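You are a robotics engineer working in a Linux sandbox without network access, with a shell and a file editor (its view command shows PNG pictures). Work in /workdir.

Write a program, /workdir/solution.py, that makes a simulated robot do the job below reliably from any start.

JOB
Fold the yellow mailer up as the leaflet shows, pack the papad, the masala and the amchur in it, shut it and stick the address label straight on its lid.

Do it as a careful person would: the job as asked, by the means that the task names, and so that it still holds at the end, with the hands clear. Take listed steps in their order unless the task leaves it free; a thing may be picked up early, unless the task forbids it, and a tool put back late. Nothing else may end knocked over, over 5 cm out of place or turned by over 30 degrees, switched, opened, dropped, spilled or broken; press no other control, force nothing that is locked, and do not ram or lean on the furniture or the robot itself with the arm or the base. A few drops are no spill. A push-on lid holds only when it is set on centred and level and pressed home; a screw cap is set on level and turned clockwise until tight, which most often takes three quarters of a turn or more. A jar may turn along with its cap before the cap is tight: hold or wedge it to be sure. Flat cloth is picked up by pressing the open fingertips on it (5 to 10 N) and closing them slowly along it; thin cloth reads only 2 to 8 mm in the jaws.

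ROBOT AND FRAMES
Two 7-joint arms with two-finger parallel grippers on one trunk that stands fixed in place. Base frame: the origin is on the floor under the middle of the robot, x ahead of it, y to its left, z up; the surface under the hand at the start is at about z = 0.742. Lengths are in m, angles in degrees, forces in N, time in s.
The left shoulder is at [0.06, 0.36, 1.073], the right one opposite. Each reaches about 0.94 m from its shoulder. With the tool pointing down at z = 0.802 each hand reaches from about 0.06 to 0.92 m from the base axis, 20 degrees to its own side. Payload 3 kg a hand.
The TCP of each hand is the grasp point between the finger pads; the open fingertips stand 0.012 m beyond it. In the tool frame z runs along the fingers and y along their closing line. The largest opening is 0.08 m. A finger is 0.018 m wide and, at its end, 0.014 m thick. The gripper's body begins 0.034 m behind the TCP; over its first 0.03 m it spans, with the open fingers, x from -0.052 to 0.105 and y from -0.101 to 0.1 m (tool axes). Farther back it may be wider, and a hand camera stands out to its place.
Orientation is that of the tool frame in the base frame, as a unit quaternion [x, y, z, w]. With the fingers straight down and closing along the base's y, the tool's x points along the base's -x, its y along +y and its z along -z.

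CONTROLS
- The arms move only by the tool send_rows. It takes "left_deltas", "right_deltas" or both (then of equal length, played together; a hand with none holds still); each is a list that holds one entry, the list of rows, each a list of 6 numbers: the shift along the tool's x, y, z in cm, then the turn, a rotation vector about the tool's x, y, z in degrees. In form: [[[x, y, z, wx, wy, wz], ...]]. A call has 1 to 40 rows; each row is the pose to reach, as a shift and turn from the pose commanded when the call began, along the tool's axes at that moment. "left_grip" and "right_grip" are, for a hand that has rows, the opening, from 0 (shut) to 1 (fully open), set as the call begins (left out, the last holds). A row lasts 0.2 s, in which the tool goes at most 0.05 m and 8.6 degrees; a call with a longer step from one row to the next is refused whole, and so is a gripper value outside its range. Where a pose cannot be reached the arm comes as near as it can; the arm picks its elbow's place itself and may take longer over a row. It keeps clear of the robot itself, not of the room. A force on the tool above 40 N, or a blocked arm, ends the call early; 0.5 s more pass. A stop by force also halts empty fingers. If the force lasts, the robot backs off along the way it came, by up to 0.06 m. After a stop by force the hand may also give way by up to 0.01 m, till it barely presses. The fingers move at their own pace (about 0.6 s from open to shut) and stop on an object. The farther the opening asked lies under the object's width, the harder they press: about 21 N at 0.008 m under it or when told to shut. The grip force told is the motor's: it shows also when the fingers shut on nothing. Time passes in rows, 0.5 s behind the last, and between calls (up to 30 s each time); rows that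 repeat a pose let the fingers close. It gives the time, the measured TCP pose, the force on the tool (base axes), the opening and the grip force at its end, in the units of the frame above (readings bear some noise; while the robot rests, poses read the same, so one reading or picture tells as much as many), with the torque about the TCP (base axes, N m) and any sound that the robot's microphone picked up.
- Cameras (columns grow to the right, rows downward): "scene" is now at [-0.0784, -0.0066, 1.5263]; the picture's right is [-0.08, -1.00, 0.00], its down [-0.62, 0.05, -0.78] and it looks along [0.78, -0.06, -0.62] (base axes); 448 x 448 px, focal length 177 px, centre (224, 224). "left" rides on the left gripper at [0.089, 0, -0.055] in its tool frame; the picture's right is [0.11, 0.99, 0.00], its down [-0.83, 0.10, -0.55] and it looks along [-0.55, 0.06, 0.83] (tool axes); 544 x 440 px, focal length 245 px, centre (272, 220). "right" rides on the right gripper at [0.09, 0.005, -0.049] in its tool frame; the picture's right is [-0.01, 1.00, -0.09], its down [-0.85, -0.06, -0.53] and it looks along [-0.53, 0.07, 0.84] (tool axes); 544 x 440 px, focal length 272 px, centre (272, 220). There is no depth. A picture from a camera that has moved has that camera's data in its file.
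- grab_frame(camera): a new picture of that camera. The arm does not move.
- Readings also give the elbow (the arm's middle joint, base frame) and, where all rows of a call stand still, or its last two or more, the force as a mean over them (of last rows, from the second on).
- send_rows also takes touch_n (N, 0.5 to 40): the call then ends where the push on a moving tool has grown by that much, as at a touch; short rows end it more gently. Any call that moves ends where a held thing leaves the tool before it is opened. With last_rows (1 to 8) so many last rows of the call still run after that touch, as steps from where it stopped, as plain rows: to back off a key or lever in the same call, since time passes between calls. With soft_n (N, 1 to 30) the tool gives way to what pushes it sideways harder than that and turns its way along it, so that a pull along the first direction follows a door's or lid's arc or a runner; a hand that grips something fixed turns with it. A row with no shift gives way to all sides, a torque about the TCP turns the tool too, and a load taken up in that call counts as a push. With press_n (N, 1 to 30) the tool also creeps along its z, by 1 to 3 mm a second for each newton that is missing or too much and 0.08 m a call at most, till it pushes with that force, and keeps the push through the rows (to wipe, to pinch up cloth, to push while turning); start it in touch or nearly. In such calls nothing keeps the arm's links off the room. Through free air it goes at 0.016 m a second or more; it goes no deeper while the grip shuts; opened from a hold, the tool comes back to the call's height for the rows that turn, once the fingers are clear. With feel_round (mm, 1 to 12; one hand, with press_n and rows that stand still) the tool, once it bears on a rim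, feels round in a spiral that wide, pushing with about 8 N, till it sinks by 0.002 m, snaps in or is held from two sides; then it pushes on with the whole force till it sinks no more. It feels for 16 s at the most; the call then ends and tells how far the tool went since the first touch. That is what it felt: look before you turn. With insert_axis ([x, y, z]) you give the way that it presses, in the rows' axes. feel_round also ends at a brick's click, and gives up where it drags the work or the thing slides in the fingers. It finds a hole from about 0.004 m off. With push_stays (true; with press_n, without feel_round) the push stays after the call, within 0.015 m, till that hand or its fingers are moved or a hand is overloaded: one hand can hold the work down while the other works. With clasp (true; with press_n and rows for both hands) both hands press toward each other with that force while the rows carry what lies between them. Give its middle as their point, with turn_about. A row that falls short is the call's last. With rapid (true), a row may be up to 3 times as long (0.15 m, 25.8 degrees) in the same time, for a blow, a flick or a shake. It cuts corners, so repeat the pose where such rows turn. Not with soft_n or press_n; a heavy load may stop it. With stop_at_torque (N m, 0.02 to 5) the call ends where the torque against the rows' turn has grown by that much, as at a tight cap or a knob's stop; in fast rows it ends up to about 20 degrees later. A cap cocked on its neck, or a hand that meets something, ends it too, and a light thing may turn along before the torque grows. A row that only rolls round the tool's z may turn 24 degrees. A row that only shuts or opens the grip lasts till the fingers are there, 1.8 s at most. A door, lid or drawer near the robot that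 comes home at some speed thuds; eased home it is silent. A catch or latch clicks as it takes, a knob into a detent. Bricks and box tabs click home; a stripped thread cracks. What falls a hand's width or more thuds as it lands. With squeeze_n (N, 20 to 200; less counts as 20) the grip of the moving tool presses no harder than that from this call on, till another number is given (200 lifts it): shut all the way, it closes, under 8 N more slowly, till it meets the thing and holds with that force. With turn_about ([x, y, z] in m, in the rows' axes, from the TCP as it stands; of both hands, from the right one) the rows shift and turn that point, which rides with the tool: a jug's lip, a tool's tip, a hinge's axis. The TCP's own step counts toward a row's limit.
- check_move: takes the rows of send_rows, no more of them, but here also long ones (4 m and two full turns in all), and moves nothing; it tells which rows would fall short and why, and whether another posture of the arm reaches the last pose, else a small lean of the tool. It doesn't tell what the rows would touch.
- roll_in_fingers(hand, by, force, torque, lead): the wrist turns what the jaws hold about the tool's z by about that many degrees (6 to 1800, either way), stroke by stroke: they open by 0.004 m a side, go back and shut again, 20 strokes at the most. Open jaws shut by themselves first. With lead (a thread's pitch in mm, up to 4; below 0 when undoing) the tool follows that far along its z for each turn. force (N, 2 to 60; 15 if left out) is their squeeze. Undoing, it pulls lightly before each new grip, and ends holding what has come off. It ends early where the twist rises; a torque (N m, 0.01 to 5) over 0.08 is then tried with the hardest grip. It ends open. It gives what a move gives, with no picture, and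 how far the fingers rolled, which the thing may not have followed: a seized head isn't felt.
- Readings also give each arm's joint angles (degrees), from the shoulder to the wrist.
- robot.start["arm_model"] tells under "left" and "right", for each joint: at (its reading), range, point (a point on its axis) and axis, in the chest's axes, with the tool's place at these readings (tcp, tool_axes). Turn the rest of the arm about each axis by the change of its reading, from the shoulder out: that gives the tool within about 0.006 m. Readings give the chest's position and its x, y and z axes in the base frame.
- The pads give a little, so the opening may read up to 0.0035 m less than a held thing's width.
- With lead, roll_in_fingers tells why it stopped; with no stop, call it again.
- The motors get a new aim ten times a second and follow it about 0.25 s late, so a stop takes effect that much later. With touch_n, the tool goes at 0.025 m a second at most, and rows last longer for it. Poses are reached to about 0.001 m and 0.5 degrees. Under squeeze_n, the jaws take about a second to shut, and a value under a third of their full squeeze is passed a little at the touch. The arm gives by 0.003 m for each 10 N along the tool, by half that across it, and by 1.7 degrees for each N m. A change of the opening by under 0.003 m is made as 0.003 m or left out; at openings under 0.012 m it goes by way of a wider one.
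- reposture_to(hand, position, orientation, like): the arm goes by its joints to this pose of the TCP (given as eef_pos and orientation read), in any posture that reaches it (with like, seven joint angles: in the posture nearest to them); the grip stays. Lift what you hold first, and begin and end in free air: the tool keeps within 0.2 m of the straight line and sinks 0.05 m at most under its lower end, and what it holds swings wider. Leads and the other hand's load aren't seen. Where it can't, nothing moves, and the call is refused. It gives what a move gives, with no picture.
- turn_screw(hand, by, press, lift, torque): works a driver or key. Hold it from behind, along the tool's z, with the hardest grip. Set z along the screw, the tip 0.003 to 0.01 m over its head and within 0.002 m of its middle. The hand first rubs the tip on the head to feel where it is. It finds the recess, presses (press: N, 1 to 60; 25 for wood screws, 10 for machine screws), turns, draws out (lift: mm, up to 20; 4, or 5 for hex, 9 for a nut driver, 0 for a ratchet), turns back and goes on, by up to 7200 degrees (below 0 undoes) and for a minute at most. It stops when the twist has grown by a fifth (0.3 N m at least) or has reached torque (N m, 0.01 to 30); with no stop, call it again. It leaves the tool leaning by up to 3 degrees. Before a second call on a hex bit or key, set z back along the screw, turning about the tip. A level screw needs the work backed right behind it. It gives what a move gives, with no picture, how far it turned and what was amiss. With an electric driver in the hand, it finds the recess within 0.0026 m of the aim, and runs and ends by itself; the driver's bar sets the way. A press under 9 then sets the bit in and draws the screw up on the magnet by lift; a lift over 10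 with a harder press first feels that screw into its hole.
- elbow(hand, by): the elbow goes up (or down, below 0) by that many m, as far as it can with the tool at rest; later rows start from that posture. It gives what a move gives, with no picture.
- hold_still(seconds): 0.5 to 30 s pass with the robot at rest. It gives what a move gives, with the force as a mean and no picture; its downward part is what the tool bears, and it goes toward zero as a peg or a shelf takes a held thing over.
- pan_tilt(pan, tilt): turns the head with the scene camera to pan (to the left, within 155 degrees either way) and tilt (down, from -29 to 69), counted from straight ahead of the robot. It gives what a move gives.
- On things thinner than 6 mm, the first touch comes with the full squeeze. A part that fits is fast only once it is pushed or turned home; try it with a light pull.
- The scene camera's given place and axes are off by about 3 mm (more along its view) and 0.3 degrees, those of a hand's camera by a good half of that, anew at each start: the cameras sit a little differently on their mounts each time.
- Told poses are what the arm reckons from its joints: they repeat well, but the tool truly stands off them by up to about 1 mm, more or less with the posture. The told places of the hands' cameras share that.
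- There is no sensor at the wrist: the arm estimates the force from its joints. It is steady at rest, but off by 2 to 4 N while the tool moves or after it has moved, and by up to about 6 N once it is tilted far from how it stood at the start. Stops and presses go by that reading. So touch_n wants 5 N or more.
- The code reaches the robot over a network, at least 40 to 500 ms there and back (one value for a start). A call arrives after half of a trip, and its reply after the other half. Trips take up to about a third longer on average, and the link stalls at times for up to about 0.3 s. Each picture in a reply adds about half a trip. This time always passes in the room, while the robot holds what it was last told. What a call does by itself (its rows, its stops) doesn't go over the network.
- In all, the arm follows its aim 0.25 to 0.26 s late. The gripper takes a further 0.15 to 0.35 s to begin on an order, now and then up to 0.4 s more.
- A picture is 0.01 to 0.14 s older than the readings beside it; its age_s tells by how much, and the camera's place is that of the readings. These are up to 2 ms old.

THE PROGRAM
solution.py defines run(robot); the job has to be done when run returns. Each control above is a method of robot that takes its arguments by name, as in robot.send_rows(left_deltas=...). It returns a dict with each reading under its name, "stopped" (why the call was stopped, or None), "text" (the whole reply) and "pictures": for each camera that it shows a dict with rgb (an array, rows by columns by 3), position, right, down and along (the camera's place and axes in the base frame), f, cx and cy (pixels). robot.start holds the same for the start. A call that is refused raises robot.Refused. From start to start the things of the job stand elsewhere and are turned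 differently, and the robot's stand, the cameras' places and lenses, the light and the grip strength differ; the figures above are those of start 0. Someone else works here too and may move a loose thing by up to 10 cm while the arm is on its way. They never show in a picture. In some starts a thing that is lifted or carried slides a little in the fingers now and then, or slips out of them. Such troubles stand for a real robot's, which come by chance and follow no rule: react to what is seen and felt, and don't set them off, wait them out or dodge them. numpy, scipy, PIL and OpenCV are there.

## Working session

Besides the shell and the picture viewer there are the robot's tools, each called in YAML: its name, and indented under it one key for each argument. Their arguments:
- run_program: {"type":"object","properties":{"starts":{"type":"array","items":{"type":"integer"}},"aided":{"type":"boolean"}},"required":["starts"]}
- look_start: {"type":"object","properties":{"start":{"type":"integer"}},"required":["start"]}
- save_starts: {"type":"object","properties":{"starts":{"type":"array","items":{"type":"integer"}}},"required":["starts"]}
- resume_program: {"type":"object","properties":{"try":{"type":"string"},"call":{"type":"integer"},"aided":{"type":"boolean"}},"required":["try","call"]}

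Start 0 reads:
time: 0.0
left_eef_pos: [0.6868, 0.1238, 0.9841]
left_orientation: [0.001, 1.0, 0.0, 0.001]
left_force: [0.0, 0.0, 0.0]
left_ft_torque: [0.0, 0.0, 0.0]
left_gripper_width: 0.0799
left_finger_force: 0.0
left_joint angles: [16.9, 25.7, 4.3, 95.9, -2.2, 58.4, 21.9]
left_elbow: [0.2601, 0.2929, 1.3221]
right_eef_pos: [0.5503, -0.3771, 1.0216]
right_orientation: [0.0, 1.0, 0.0, 0.0]
right_force: [0.0, 0.0, 0.0]
right_ft_torque: [0.0, 0.0, 0.0]
right_gripper_width: 0.0799
right_finger_force: 0.1
right_joint angles: [-2.8, -6.3, 0.9, 133.6, 0.1, 52.6, -2.1]
right_elbow: [0.107, -0.3611, 1.3961]
chest position: [-0.0, 0.0001, 1.0731]
chest axes: [[1.0, -0.0004, 0.0], [0.0004, 1.0, 0.0], [0.0, 0.0, 1.0]]
head pan, tilt: [-4.5, 38.7]
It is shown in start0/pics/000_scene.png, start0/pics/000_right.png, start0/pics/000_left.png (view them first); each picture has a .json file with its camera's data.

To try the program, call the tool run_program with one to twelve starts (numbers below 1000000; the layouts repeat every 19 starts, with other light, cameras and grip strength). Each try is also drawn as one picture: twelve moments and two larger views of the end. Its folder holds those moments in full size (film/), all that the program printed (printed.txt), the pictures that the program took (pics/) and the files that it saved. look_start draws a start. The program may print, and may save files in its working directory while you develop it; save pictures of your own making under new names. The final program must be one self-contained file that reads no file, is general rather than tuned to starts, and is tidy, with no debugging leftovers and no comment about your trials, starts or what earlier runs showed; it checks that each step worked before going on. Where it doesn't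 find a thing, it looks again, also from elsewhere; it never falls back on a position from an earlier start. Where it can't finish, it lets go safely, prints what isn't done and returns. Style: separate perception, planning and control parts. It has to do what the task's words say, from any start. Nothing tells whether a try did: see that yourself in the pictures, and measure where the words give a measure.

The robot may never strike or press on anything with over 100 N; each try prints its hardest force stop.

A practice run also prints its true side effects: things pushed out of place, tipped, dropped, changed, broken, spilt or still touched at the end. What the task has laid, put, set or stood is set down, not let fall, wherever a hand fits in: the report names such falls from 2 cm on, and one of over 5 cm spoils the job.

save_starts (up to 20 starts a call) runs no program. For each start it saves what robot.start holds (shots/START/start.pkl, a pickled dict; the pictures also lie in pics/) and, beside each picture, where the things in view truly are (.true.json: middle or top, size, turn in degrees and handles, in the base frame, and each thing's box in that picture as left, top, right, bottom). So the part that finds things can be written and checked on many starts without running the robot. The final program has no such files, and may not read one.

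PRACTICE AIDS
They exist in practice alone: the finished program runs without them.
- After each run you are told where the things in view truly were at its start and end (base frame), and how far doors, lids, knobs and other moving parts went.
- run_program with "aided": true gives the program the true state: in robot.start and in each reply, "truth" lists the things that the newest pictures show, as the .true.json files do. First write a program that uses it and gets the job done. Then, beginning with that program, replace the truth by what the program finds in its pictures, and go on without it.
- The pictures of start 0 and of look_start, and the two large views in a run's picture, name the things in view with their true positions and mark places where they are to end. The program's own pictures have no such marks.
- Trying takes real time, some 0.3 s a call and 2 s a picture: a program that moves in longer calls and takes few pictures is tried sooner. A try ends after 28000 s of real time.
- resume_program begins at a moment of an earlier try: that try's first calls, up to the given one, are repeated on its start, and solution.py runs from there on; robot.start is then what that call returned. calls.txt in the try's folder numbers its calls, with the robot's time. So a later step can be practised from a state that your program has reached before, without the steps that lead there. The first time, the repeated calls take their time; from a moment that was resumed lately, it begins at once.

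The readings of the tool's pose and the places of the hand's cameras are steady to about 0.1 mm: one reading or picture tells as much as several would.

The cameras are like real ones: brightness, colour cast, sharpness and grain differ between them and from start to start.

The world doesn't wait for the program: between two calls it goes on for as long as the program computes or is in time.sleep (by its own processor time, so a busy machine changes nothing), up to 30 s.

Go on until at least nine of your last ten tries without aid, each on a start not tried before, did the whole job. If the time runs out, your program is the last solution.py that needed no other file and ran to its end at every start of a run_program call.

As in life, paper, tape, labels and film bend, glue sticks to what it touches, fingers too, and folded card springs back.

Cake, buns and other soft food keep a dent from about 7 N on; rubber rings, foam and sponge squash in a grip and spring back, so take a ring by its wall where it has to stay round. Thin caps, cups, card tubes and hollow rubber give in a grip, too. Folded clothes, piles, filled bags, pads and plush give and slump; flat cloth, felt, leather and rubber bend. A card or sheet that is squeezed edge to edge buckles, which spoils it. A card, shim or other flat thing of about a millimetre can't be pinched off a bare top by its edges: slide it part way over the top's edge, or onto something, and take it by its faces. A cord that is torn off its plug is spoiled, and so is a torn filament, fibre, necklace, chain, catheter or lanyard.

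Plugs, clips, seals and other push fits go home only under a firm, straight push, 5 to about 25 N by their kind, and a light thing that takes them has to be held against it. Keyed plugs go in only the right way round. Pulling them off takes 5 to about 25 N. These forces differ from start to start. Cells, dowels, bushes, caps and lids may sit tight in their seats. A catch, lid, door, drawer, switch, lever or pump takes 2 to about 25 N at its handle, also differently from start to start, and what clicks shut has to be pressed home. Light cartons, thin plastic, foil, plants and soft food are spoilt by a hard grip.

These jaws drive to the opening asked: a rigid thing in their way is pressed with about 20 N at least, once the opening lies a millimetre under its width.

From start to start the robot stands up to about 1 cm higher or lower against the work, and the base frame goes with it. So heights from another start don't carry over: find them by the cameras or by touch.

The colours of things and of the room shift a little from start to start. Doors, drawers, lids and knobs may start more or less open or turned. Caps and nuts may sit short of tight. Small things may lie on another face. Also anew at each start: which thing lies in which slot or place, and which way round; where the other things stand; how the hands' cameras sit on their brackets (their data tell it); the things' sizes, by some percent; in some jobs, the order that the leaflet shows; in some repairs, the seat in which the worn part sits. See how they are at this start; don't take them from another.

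```bash
cd /workdir && ls -laR . | head -50 && cat start0/pics/*.json && nproc && free -g && python3 -c "import sys, cv2, numpy, scipy; print(sys.version, cv2.__version__, numpy.__version__, scipy.__version__)"
```

```text
.:
total 16
drwxr-xr-x  4 agent agent 4096 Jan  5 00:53 .
drwxr-xr-x 22 root  root  4096 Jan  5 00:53 ..
drwxr-xr-x  2 agent agent 4096 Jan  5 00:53 pics
drwxr-xr-x  3 agent agent 4096 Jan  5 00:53 start0

./pics:
total 8
drwxr-xr-x 2 agent agent 4096 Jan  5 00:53 .
drwxr-xr-x 4 agent agent 4096 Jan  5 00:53 ..

./start0:
total 12
drwxr-xr-x 3 agent agent 4096 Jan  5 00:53 .
drwxr-xr-x 4 agent agent 4096 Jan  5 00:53 ..
drwxr-xr-x 2 agent agent 4096 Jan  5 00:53 pics

./start0/pics:
total 968
drwxr-xr-x 2 agent agent   4096 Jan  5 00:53 .
drwxr-xr-x 3 agent agent   4096 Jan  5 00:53 ..
-rw-r--r-- 1 agent agent    198 Jan  1  1970 000_left.json
-rw-r--r-- 1 agent agent 318279 Jan  1  1970 000_left.png
-rw-r--r-- 1 agent agent    197 Jan  1  1970 000_right.json
-rw-r--r-- 1 agent agent 334677 Jan  1  1970 000_right.png
-rw-r--r-- 1 agent agent    200 Jan  1  1970 000_scene.json
-rw-r--r-- 1 agent agent 313604 Jan  1  1970 000_scene.png
{"position": [0.5978, 0.1233, 1.0387], "right": [-0.1111, 0.9938, -0.0038], "down": [0.827, 0.0946, 0.5541], "along": [0.5511, 0.0584, -0.8324], "f": 244.6, "cx": 272.0, "cy": 220.0, "age_s": 0.016}{"position": [0.4605, -0.3714, 1.0697], "right": [0.0146, 0.996, 0.0882], "down": [0.845, -0.0595, 0.5313], "along": [0.5345, 0.0668, -0.8426], "f": 272.4, "cx": 272.0, "cy": 220.0, "age_s": 0.031}{"position": [-0.0784, -0.0066, 1.5263], "right": [-0.0782, -0.9969, 0.0], "down": [-0.6229, 0.0488, -0.7808], "along": [0.7784, -0.061, -0.6248], "f": 177.1, "cx": 224.0, "cy": 224.0, "age_s": 0.018}2
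               total        used        free      shared  buff/cache   available
Mem:               3           0           3           0           0           3
Swap:              0           0           0
3.13.15 (main, Aug  5 2026, 12:25:43) [GCC 15.3.0] 4.12.0 2.3.5 1.16.1
```

View /workdir/start0/pics/000_scene.png

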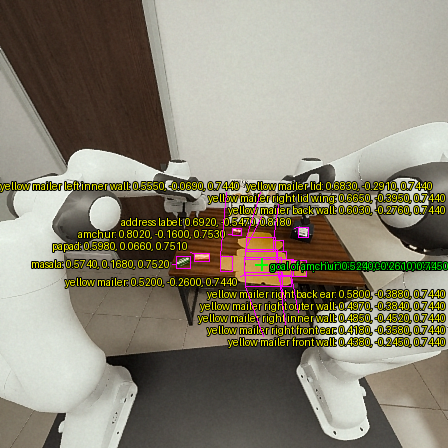

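View /workdir/start0/pics/000_right.png

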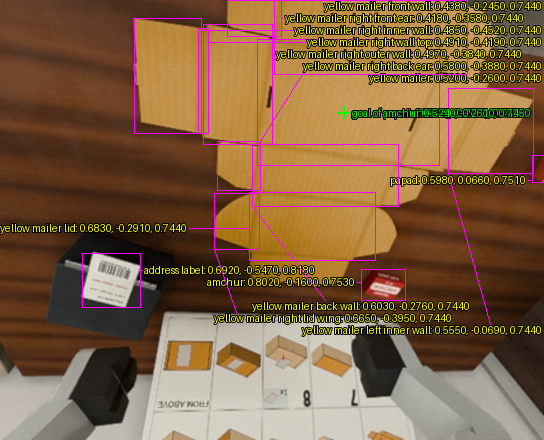

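View /workdir/start0/pics/000_left.png

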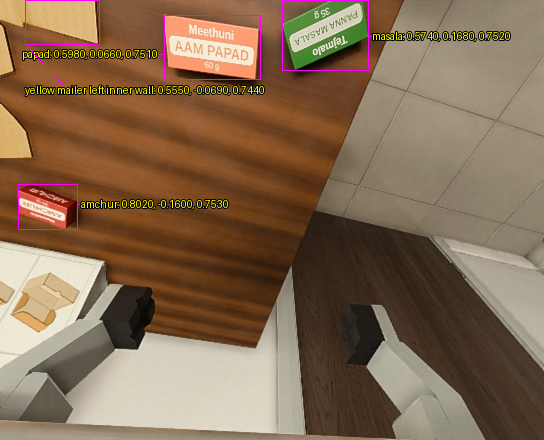

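save_starts:
  starts: [0,1,2,3,4,5,6,7,8,9,10,11,12,13,14,15,16,17,18]

```text
shots/0: start.pkl, pics/000_scene.true.json, pics/000_right.true.json, pics/000_left.true.json
shots/1: start.pkl, pics/000_scene.true.json, pics/000_right.true.json, pics/000_left.true.json
shots/2: start.pkl, pics/000_scene.true.json, pics/000_right.true.json, pics/000_left.true.json
shots/3: start.pkl, pics/000_scene.true.json, pics/000_right.true.json, pics/000_left.true.json
shots/4: start.pkl, pics/000_scene.true.json, pics/000_right.true.json, pics/000_left.true.json
shots/5: start.pkl, pics/000_scene.true.json, pics/000_right.true.json, pics/000_left.true.json
shots/6: start.pkl, pics/000_scene.true.json, pics/000_right.true.json, pics/000_left.true.json
shots/7: start.pkl, pics/000_scene.true.json, pics/000_right.true.json, pics/000_left.true.json
shots/8: start.pkl, pics/000_scene.true.json, pics/000_right.true.json, pics/000_left.true.json
shots/9: start.pkl, pics/000_scene.true.json, pics/000_right.true.json, pics/000_left.true.json
shots/10: start.pkl, pics/000_scene.true.json, pics/000_right.true.json, pics/000_left.true.json
shots/11: start.pkl, pics/000_scene.true.json, pics/000_right.true.json, pics/000_left.true.json
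shots/12: start.pkl, pics/000_scene.true.json, pics/000_right.true.json, pics/000_left.true.json
shots/13: start.pkl, pics/000_scene.true.json, pics/000_right.true.json, pics/000_left.true.json
shots/14: start.pkl, pics/000_scene.true.json, pics/000_right.true.json, pics/000_left.true.json
shots/15: start.pkl, pics/000_scene.true.json, pics/000_right.true.json, pics/000_left.true.json
shots/16: start.pkl, pics/000_scene.true.json, pics/000_right.true.json, pics/000_left.true.json
shots/17: start.pkl, pics/000_scene.true.json, pics/000_right.true.json, pics/000_left.true.json
shots/18: start.pkl, pics/000_scene.true.json, pics/000_right.true.json, pics/000_left.true.json
```

look_start:
  start: 1

```text
time: 0.0
left_eef_pos: [0.5935, 0.2317, 1.0532]
left_orientation: [0.0, 1.0, 0.0, 0.0]
left_force: [0.0, 0.0, 0.0]
left_ft_torque: [0.0, 0.0, 0.0]
left_gripper_width: 0.0799
left_finger_force: 0.0
left_joint angles: [8.7, 1.2, 4.8, 119.9, -0.1, 58.9, 13.6]
left_elbow: [0.147, 0.3401, 1.3869]
right_eef_pos: [0.6014, -0.2398, 0.981]
right_orientation: [0.0, 1.0, 0.0, 0.0]
right_force: [0.0, 0.0, 0.0]
right_ft_torque: [0.0, 0.0, 0.0]
right_gripper_width: 0.0799
right_finger_force: 0.0
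right_joint angles: [6.4, 7.3, 6.3, 123.5, -1.0, 49.3, 13.2]
right_elbow: [0.1799, -0.338, 1.3759]
chest position: [-0.0, 0.0, 1.0731]
chest axes: [[1.0, 0.0, 0.0], [0.0, 1.0, 0.0], [0.0, 0.0, 1.0]]
head pan, tilt: [-0.7, 49.8]
pictures: runs/002_start1/pics/000_scene.png, runs/002_start1/pics/000_right.png, runs/002_start1/pics/000_left.png
```

```bash
cd /workdir && cat shots/0/pics/000_scene.true.json | python3 -m json.tool --compact | head -c 9000; echo; python3 -c "
import pickle
d=pickle.load(open('shots/0/start.pkl','rb'))
for k,v in d.items():
    if k=='pictures':
        for c,p in v.items(): print(c,{a:(b if a!='rgb' else b.shape) for a,b in p.items()})
    else: print(repr(k),':',v)
"
```

```text
{"time_s":0.0,"things":[{"name":"yellow mailer","centre":[0.52,-0.26,0.744],"size":[0.189,0.105,0.003],"yaw":-100.0,"tilt":0,"foot_top_z":[0.742,0.745],"box":[244,257,281,275]},{"name":"papad","centre":[0.598,0.066,0.751],"size":[0.084,0.04,0.018],"yaw":90.0,"tilt":0,"foot_top_z":[0.742,0.76],"box":[194,253,209,261]},{"name":"yellow mailer inside","top":[0.524,-0.261,0.745],"size":[0.144,0.078],"yaw":-100.0},{"name":"masala","centre":[0.574,0.168,0.752],"size":[0.07,0.037,0.02],"yaw":-62.0,"tilt":0,"foot_top_z":[0.742,0.762],"box":[176,256,190,268]},{"name":"amchur","centre":[0.802,-0.16,0.753],"size":[0.057,0.038,0.021],"yaw":-111.0,"tilt":0,"foot_top_z":[0.742,0.763],"box":[232,228,241,235]},{"name":"address label","centre":[0.692,-0.547,0.818],"size":[0.05,0.075,0.0],"yaw":-119.0,"tilt":0,"foot_top_z":[0.817,0.818],"box":[298,227,308,237]},{"name":"yellow mailer right back ear","centre":[0.58,-0.388,0.744],"handles":[[0.573,-0.404,0.744]],"moves":"turns","axis":[-0.98,0.18,0.0],"pivot":[0.587,-0.365,0.744],"now":0.0,"shut_open":[90.0,0.0],"box":[276,251,286,259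]},{"name":"yellow mailer right outer wall","centre":[0.497,-0.384,0.744],"moves":"turns","axis":[-0.98,0.18,0.0],"pivot":[0.503,-0.353,0.744],"now":-0.0,"shut_open":[90.0,0.0],"box":[278,259,293,276]},{"name":"yellow mailer right wall top","centre":[0.491,-0.419,0.744],"moves":"turns","axis":[-0.98,0.18,0.0],"pivot":[0.491,-0.415,0.744],"now":-0.0,"shut_open":[90.0,0.0]},{"name":"yellow mailer right inner wall","centre":[0.485,-0.452,0.744],"handles":[[0.48,-0.475,0.744]],"moves":"turns","axis":[-0.98,0.18,0.0],"pivot":[0.49,-0.422,0.744],"now":-0.0,"shut_open":[90.0,0.0],"box":[291,260,306,276]},{"name":"yellow mailer back wall","centre":[0.603,-0.276,0.744],"moves":"turns","axis":[-0.18,-0.98,0.0],"pivot":[0.572,-0.27,0.744],"now":-0.0,"shut_open":[90.0,0.0],"box":[245,249,277,259]},{"name":"yellow mailer right lid wing","centre":[0.665,-0.395,0.744],"handles":[[0.671,-0.419,0.744]],"moves":"turns","axis":[-0.98,0.18,0.0],"pivot":[0.667,-0.372,0.744],"now":0.0,"shut_open":[90.0,0.0],"box":[273,240,283,251]},{"name":"yellow mailer right front ear","centre":[0.418,-0.358,0.744],"handles":[[0.419,-0.375,0.744]],"moves":"turns","axis":[-0.98,0.18,0.0],"pivot":[0.42,-0.335,0.744],"now":-0.0,"shut_open":[90.0,0.0],"box":[280,275,291,286]},{"name":"yellow mailer lid","centre":[0.683,-0.291,0.744],"moves":"turns","axis":[-0.18,-0.98,0.0],"pivot":[0.633,-0.281,0.744],"now":-0.0,"shut_open":[90.0,0.0],"box":[246,237,275,251]},{"name":"yellow mailer front wall","centre":[0.438,-0.245,0.744],"moves":"turns","axis":[0.18,0.98,0.0],"pivot":[0.468,-0.251,0.744],"now":-0.0,"shut_open":[90.0,0.0],"box":[245,272,282,286]},{"name":"yellow mailer left inner wall","centre":[0.555,-0.069,0.744],"handles":[[0.559,-0.046,0.744]],"moves":"turns","axis":[0.98,-0.18,0.0],"pivot":[0.55,-0.099,0.744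],"now":-0.0,"shut_open":[90.0,0.0],"box":[220,256,232,271]}]}

'stopped' : None
'text' : time: 0.0
left_eef_pos: [0.6868, 0.1238, 0.9841]
left_orientation: [0.001, 1.0, 0.0, 0.001]
left_force: [0.0, 0.0, 0.0]
left_ft_torque: [0.0, 0.0, 0.0]
left_gripper_width: 0.0799
left_finger_force: 0.0
left_joint angles: [16.9, 25.7, 4.3, 95.9, -2.2, 58.4, 21.9]
left_elbow: [0.2601, 0.2929, 1.3221]
right_eef_pos: [0.5503, -0.3771, 1.0216]
right_orientation: [0.0, 1.0, 0.0, 0.0]
right_force: [0.0, 0.0, 0.0]
right_ft_torque: [0.0, 0.0, 0.0]
right_gripper_width: 0.0799
right_finger_force: 0.1
right_joint angles: [-2.8, -6.3, 0.9, 133.6, 0.1, 52.6, -2.1]
right_elbow: [0.107, -0.3611, 1.3961]
chest position: [-0.0, 0.0001, 1.0731]
chest axes: [[1.0, -0.0004, 0.0], [0.0004, 1.0, 0.0], [0.0, 0.0, 1.0]]
head pan, tilt: [-4.5, 38.7]
'time' : 0.0
'left_eef_pos' : [0.6868, 0.1238, 0.9841]
'left_orientation' : [0.001, 1.0, 0.0, 0.001]
'left_force' : [0.0, 0.0, 0.0]
'left_ft_torque' : [0.0, 0.0, 0.0]
'left_gripper_width' : 0.0799
'left_finger_force' : 0.0
'left_joint angles' : [16.9, 25.7, 4.3, 95.9, -2.2, 58.4, 21.9]
'left_elbow' : [0.2601, 0.2929, 1.3221]
'right_eef_pos' : [0.5503, -0.3771, 1.0216]
'right_orientation' : [0.0, 1.0, 0.0, 0.0]
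'right_force' : [0.0, 0.0, 0.0]
'right_ft_torque' : [0.0, 0.0, 0.0]
'right_gripper_width' : 0.0799
'right_finger_force' : 0.1
'right_joint angles' : [-2.8, -6.3, 0.9, 133.6, 0.1, 52.6, -2.1]
'right_elbow' : [0.107, -0.3611, 1.3961]
'chest position' : [-0.0, 0.0001, 1.0731]
'chest axes' : [[1.0, -0.0004, 0.0], [0.0004, 1.0, 0.0], [0.0, 0.0, 1.0]]
'head pan, tilt' : [-4.5, 38.7]
scene {'position': array([-0.0784, -0.0066,  1.5263]), 'right': array([-0.0782, -0.9969,  0.    ]), 'down': array([-0.6229,  0.0488, -0.7808]), 'along': array([ 0.7784, -0.061 , -0.6248]), 'f': 177.1, 'cx': 224.0, 'cy': 224.0, 'age_s': 0.018, 'rgb': (448, 448, 3)}
right {'position': array([ 0.4605, -0.3714,  1.0697]), 'right': array([0.0146, 0.996 , 0.0882]), 'down': array([ 0.845 , -0.0595,  0.5313]), 'along': array([ 0.5345,  0.0668, -0.8426]), 'f': 272.4, 'cx': 272.0, 'cy': 220.0, 'age_s': 0.031, 'rgb': (440, 544, 3)}
left {'position': array([0.5978, 0.1233, 1.0387]), 'right': array([-0.1111,  0.9938, -0.0038]), 'down': array([0.827 , 0.0946, 0.5541]), 'along': array([ 0.5511,  0.0584, -0.8324]), 'f': 244.6, 'cx': 272.0, 'cy': 220.0, 'age_s': 0.016, 'rgb': (440, 544, 3)}
'arm_model' : {'left': {'at': [16.9, 25.74, 4.32, 95.92, -2.22, 58.36, 21.9], 'range': [[-164.0, 164.0], [-99.0, 99.0], [-164.0, 164.0], [6.0, 174.0], [-164.0, 164.0], [-33.0, 179.0], [-209.0, 119.0]], 'point': [[0.06, 0.36, 0.0], [0.06, 0.36, 0.0], [0.1913, 0.3201, 0.2847], [0.2604, 0.2926, 0.2489], [0.605, 0.1571, 0.1181], [0.605, 0.1571, 0.1181], [0.6868, 0.1242, 0.0112]], 'axis': [[0.0, 0.0, -1.0], [0.2907, 0.9568, 0.0], [-0.4155, 0.1262, -0.9008], [0.3549, 0.9343, -0.0327], [-0.7902, 0.3185, 0.5236], [0.3739, 0.9275, 0.0002], [-0.0012, 0.0003, 1.0]], 'slides': [False, False, False, False, False, False, False], 'tcp': [0.6869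, 0.1242, -0.0888], 'tool_axes': [[-1.0, 0.001, -0.0012], [0.001, 1.0, -0.0003], [0.0012, -0.0003, -1.0]]}, 'right': {'at': [-2.85, -6.27, 0.85, 133.64, 0.13, 52.64, -2.06], 'range': [[-164.0, 164.0], [-99.0, 99.0], [-164.0, 164.0], [6.0, 174.0], [-164.0, 164.0], [-33.0, 179.0], [-209.0, 119.0]], 'point': [[0.06, -0.36, 0.0], [0.06, -0.36, 0.0], [0.0255, -0.3583, 0.3141], [0.1075, -0.3611, 0.3231], [0.4625, -0.3738, 0.1556], [0.4625, -0.3738, 0.1556], [0.5505, -0.377, 0.0486]], 'axis': [[0.0, 0.0, 1.0], [0.0497, 0.9988, 0.0], [-0.1091, 0.0054, 0.994], [0.0349, 0.9994, -0.0016], [0.7942, -0.0287, -0.6069], [0.0363, 0.9993, 0.0002], [-0.0001, 0.0002, -1.0]], 'slides': [False, False, False, False, False, False, False], 'tcp': [0.5504, -0.3769, -0.0514], 'tool_axes': [[-1.0, 0.0003, 0.0001], [0.0003, 1.0, 0.0002], [-0.0001, 0.0002, -1.0]]}}
```

```bash
cd /workdir && mkdir -p tmp && python3 -c "
import pickle, cv2, numpy as np
ims=[]
for s in range(19):
    d=pickle.load(open(f'shots/{s}/start.pkl','rb'))
    p=d['pictures']['scene']
    # top-down warp
    xs=np.linspace(1.1,0.2,360); ys=np.linspace(0.75,-0.75,600)
    X,Y=np.meshgrid(xs,ys,indexing='ij')
    P=np.stack([X,Y,np.full_like(X,0.742)],-1)-np.array(p['position'])
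    z=P@np.array(p['along']);u=P@np.array(p['right'])/z*p['f']+p['cx'];v=P@np.array(p['down'])/z*p['f']+p['cy']
    im=cv2.remap(p['rgb'],u.astype('f'),v.astype('f'),cv2.INTER_CUBIC)
    cv2.putText(im,str(s),(5,25),0,1,(255,0,0),2)
    ims.append(im)
ims.append(ims[0]*0)
for k in range(2):
    a=ims[k*10:k*10+10]+[ims[-1]]*2
    cv2.imwrite(f'tmp/ov{k}.png',np.vstack([np.hstack(a[i*3:i*3+3]) for i in range(4)])[...,::-1])
"
```

```text
(no output)
```

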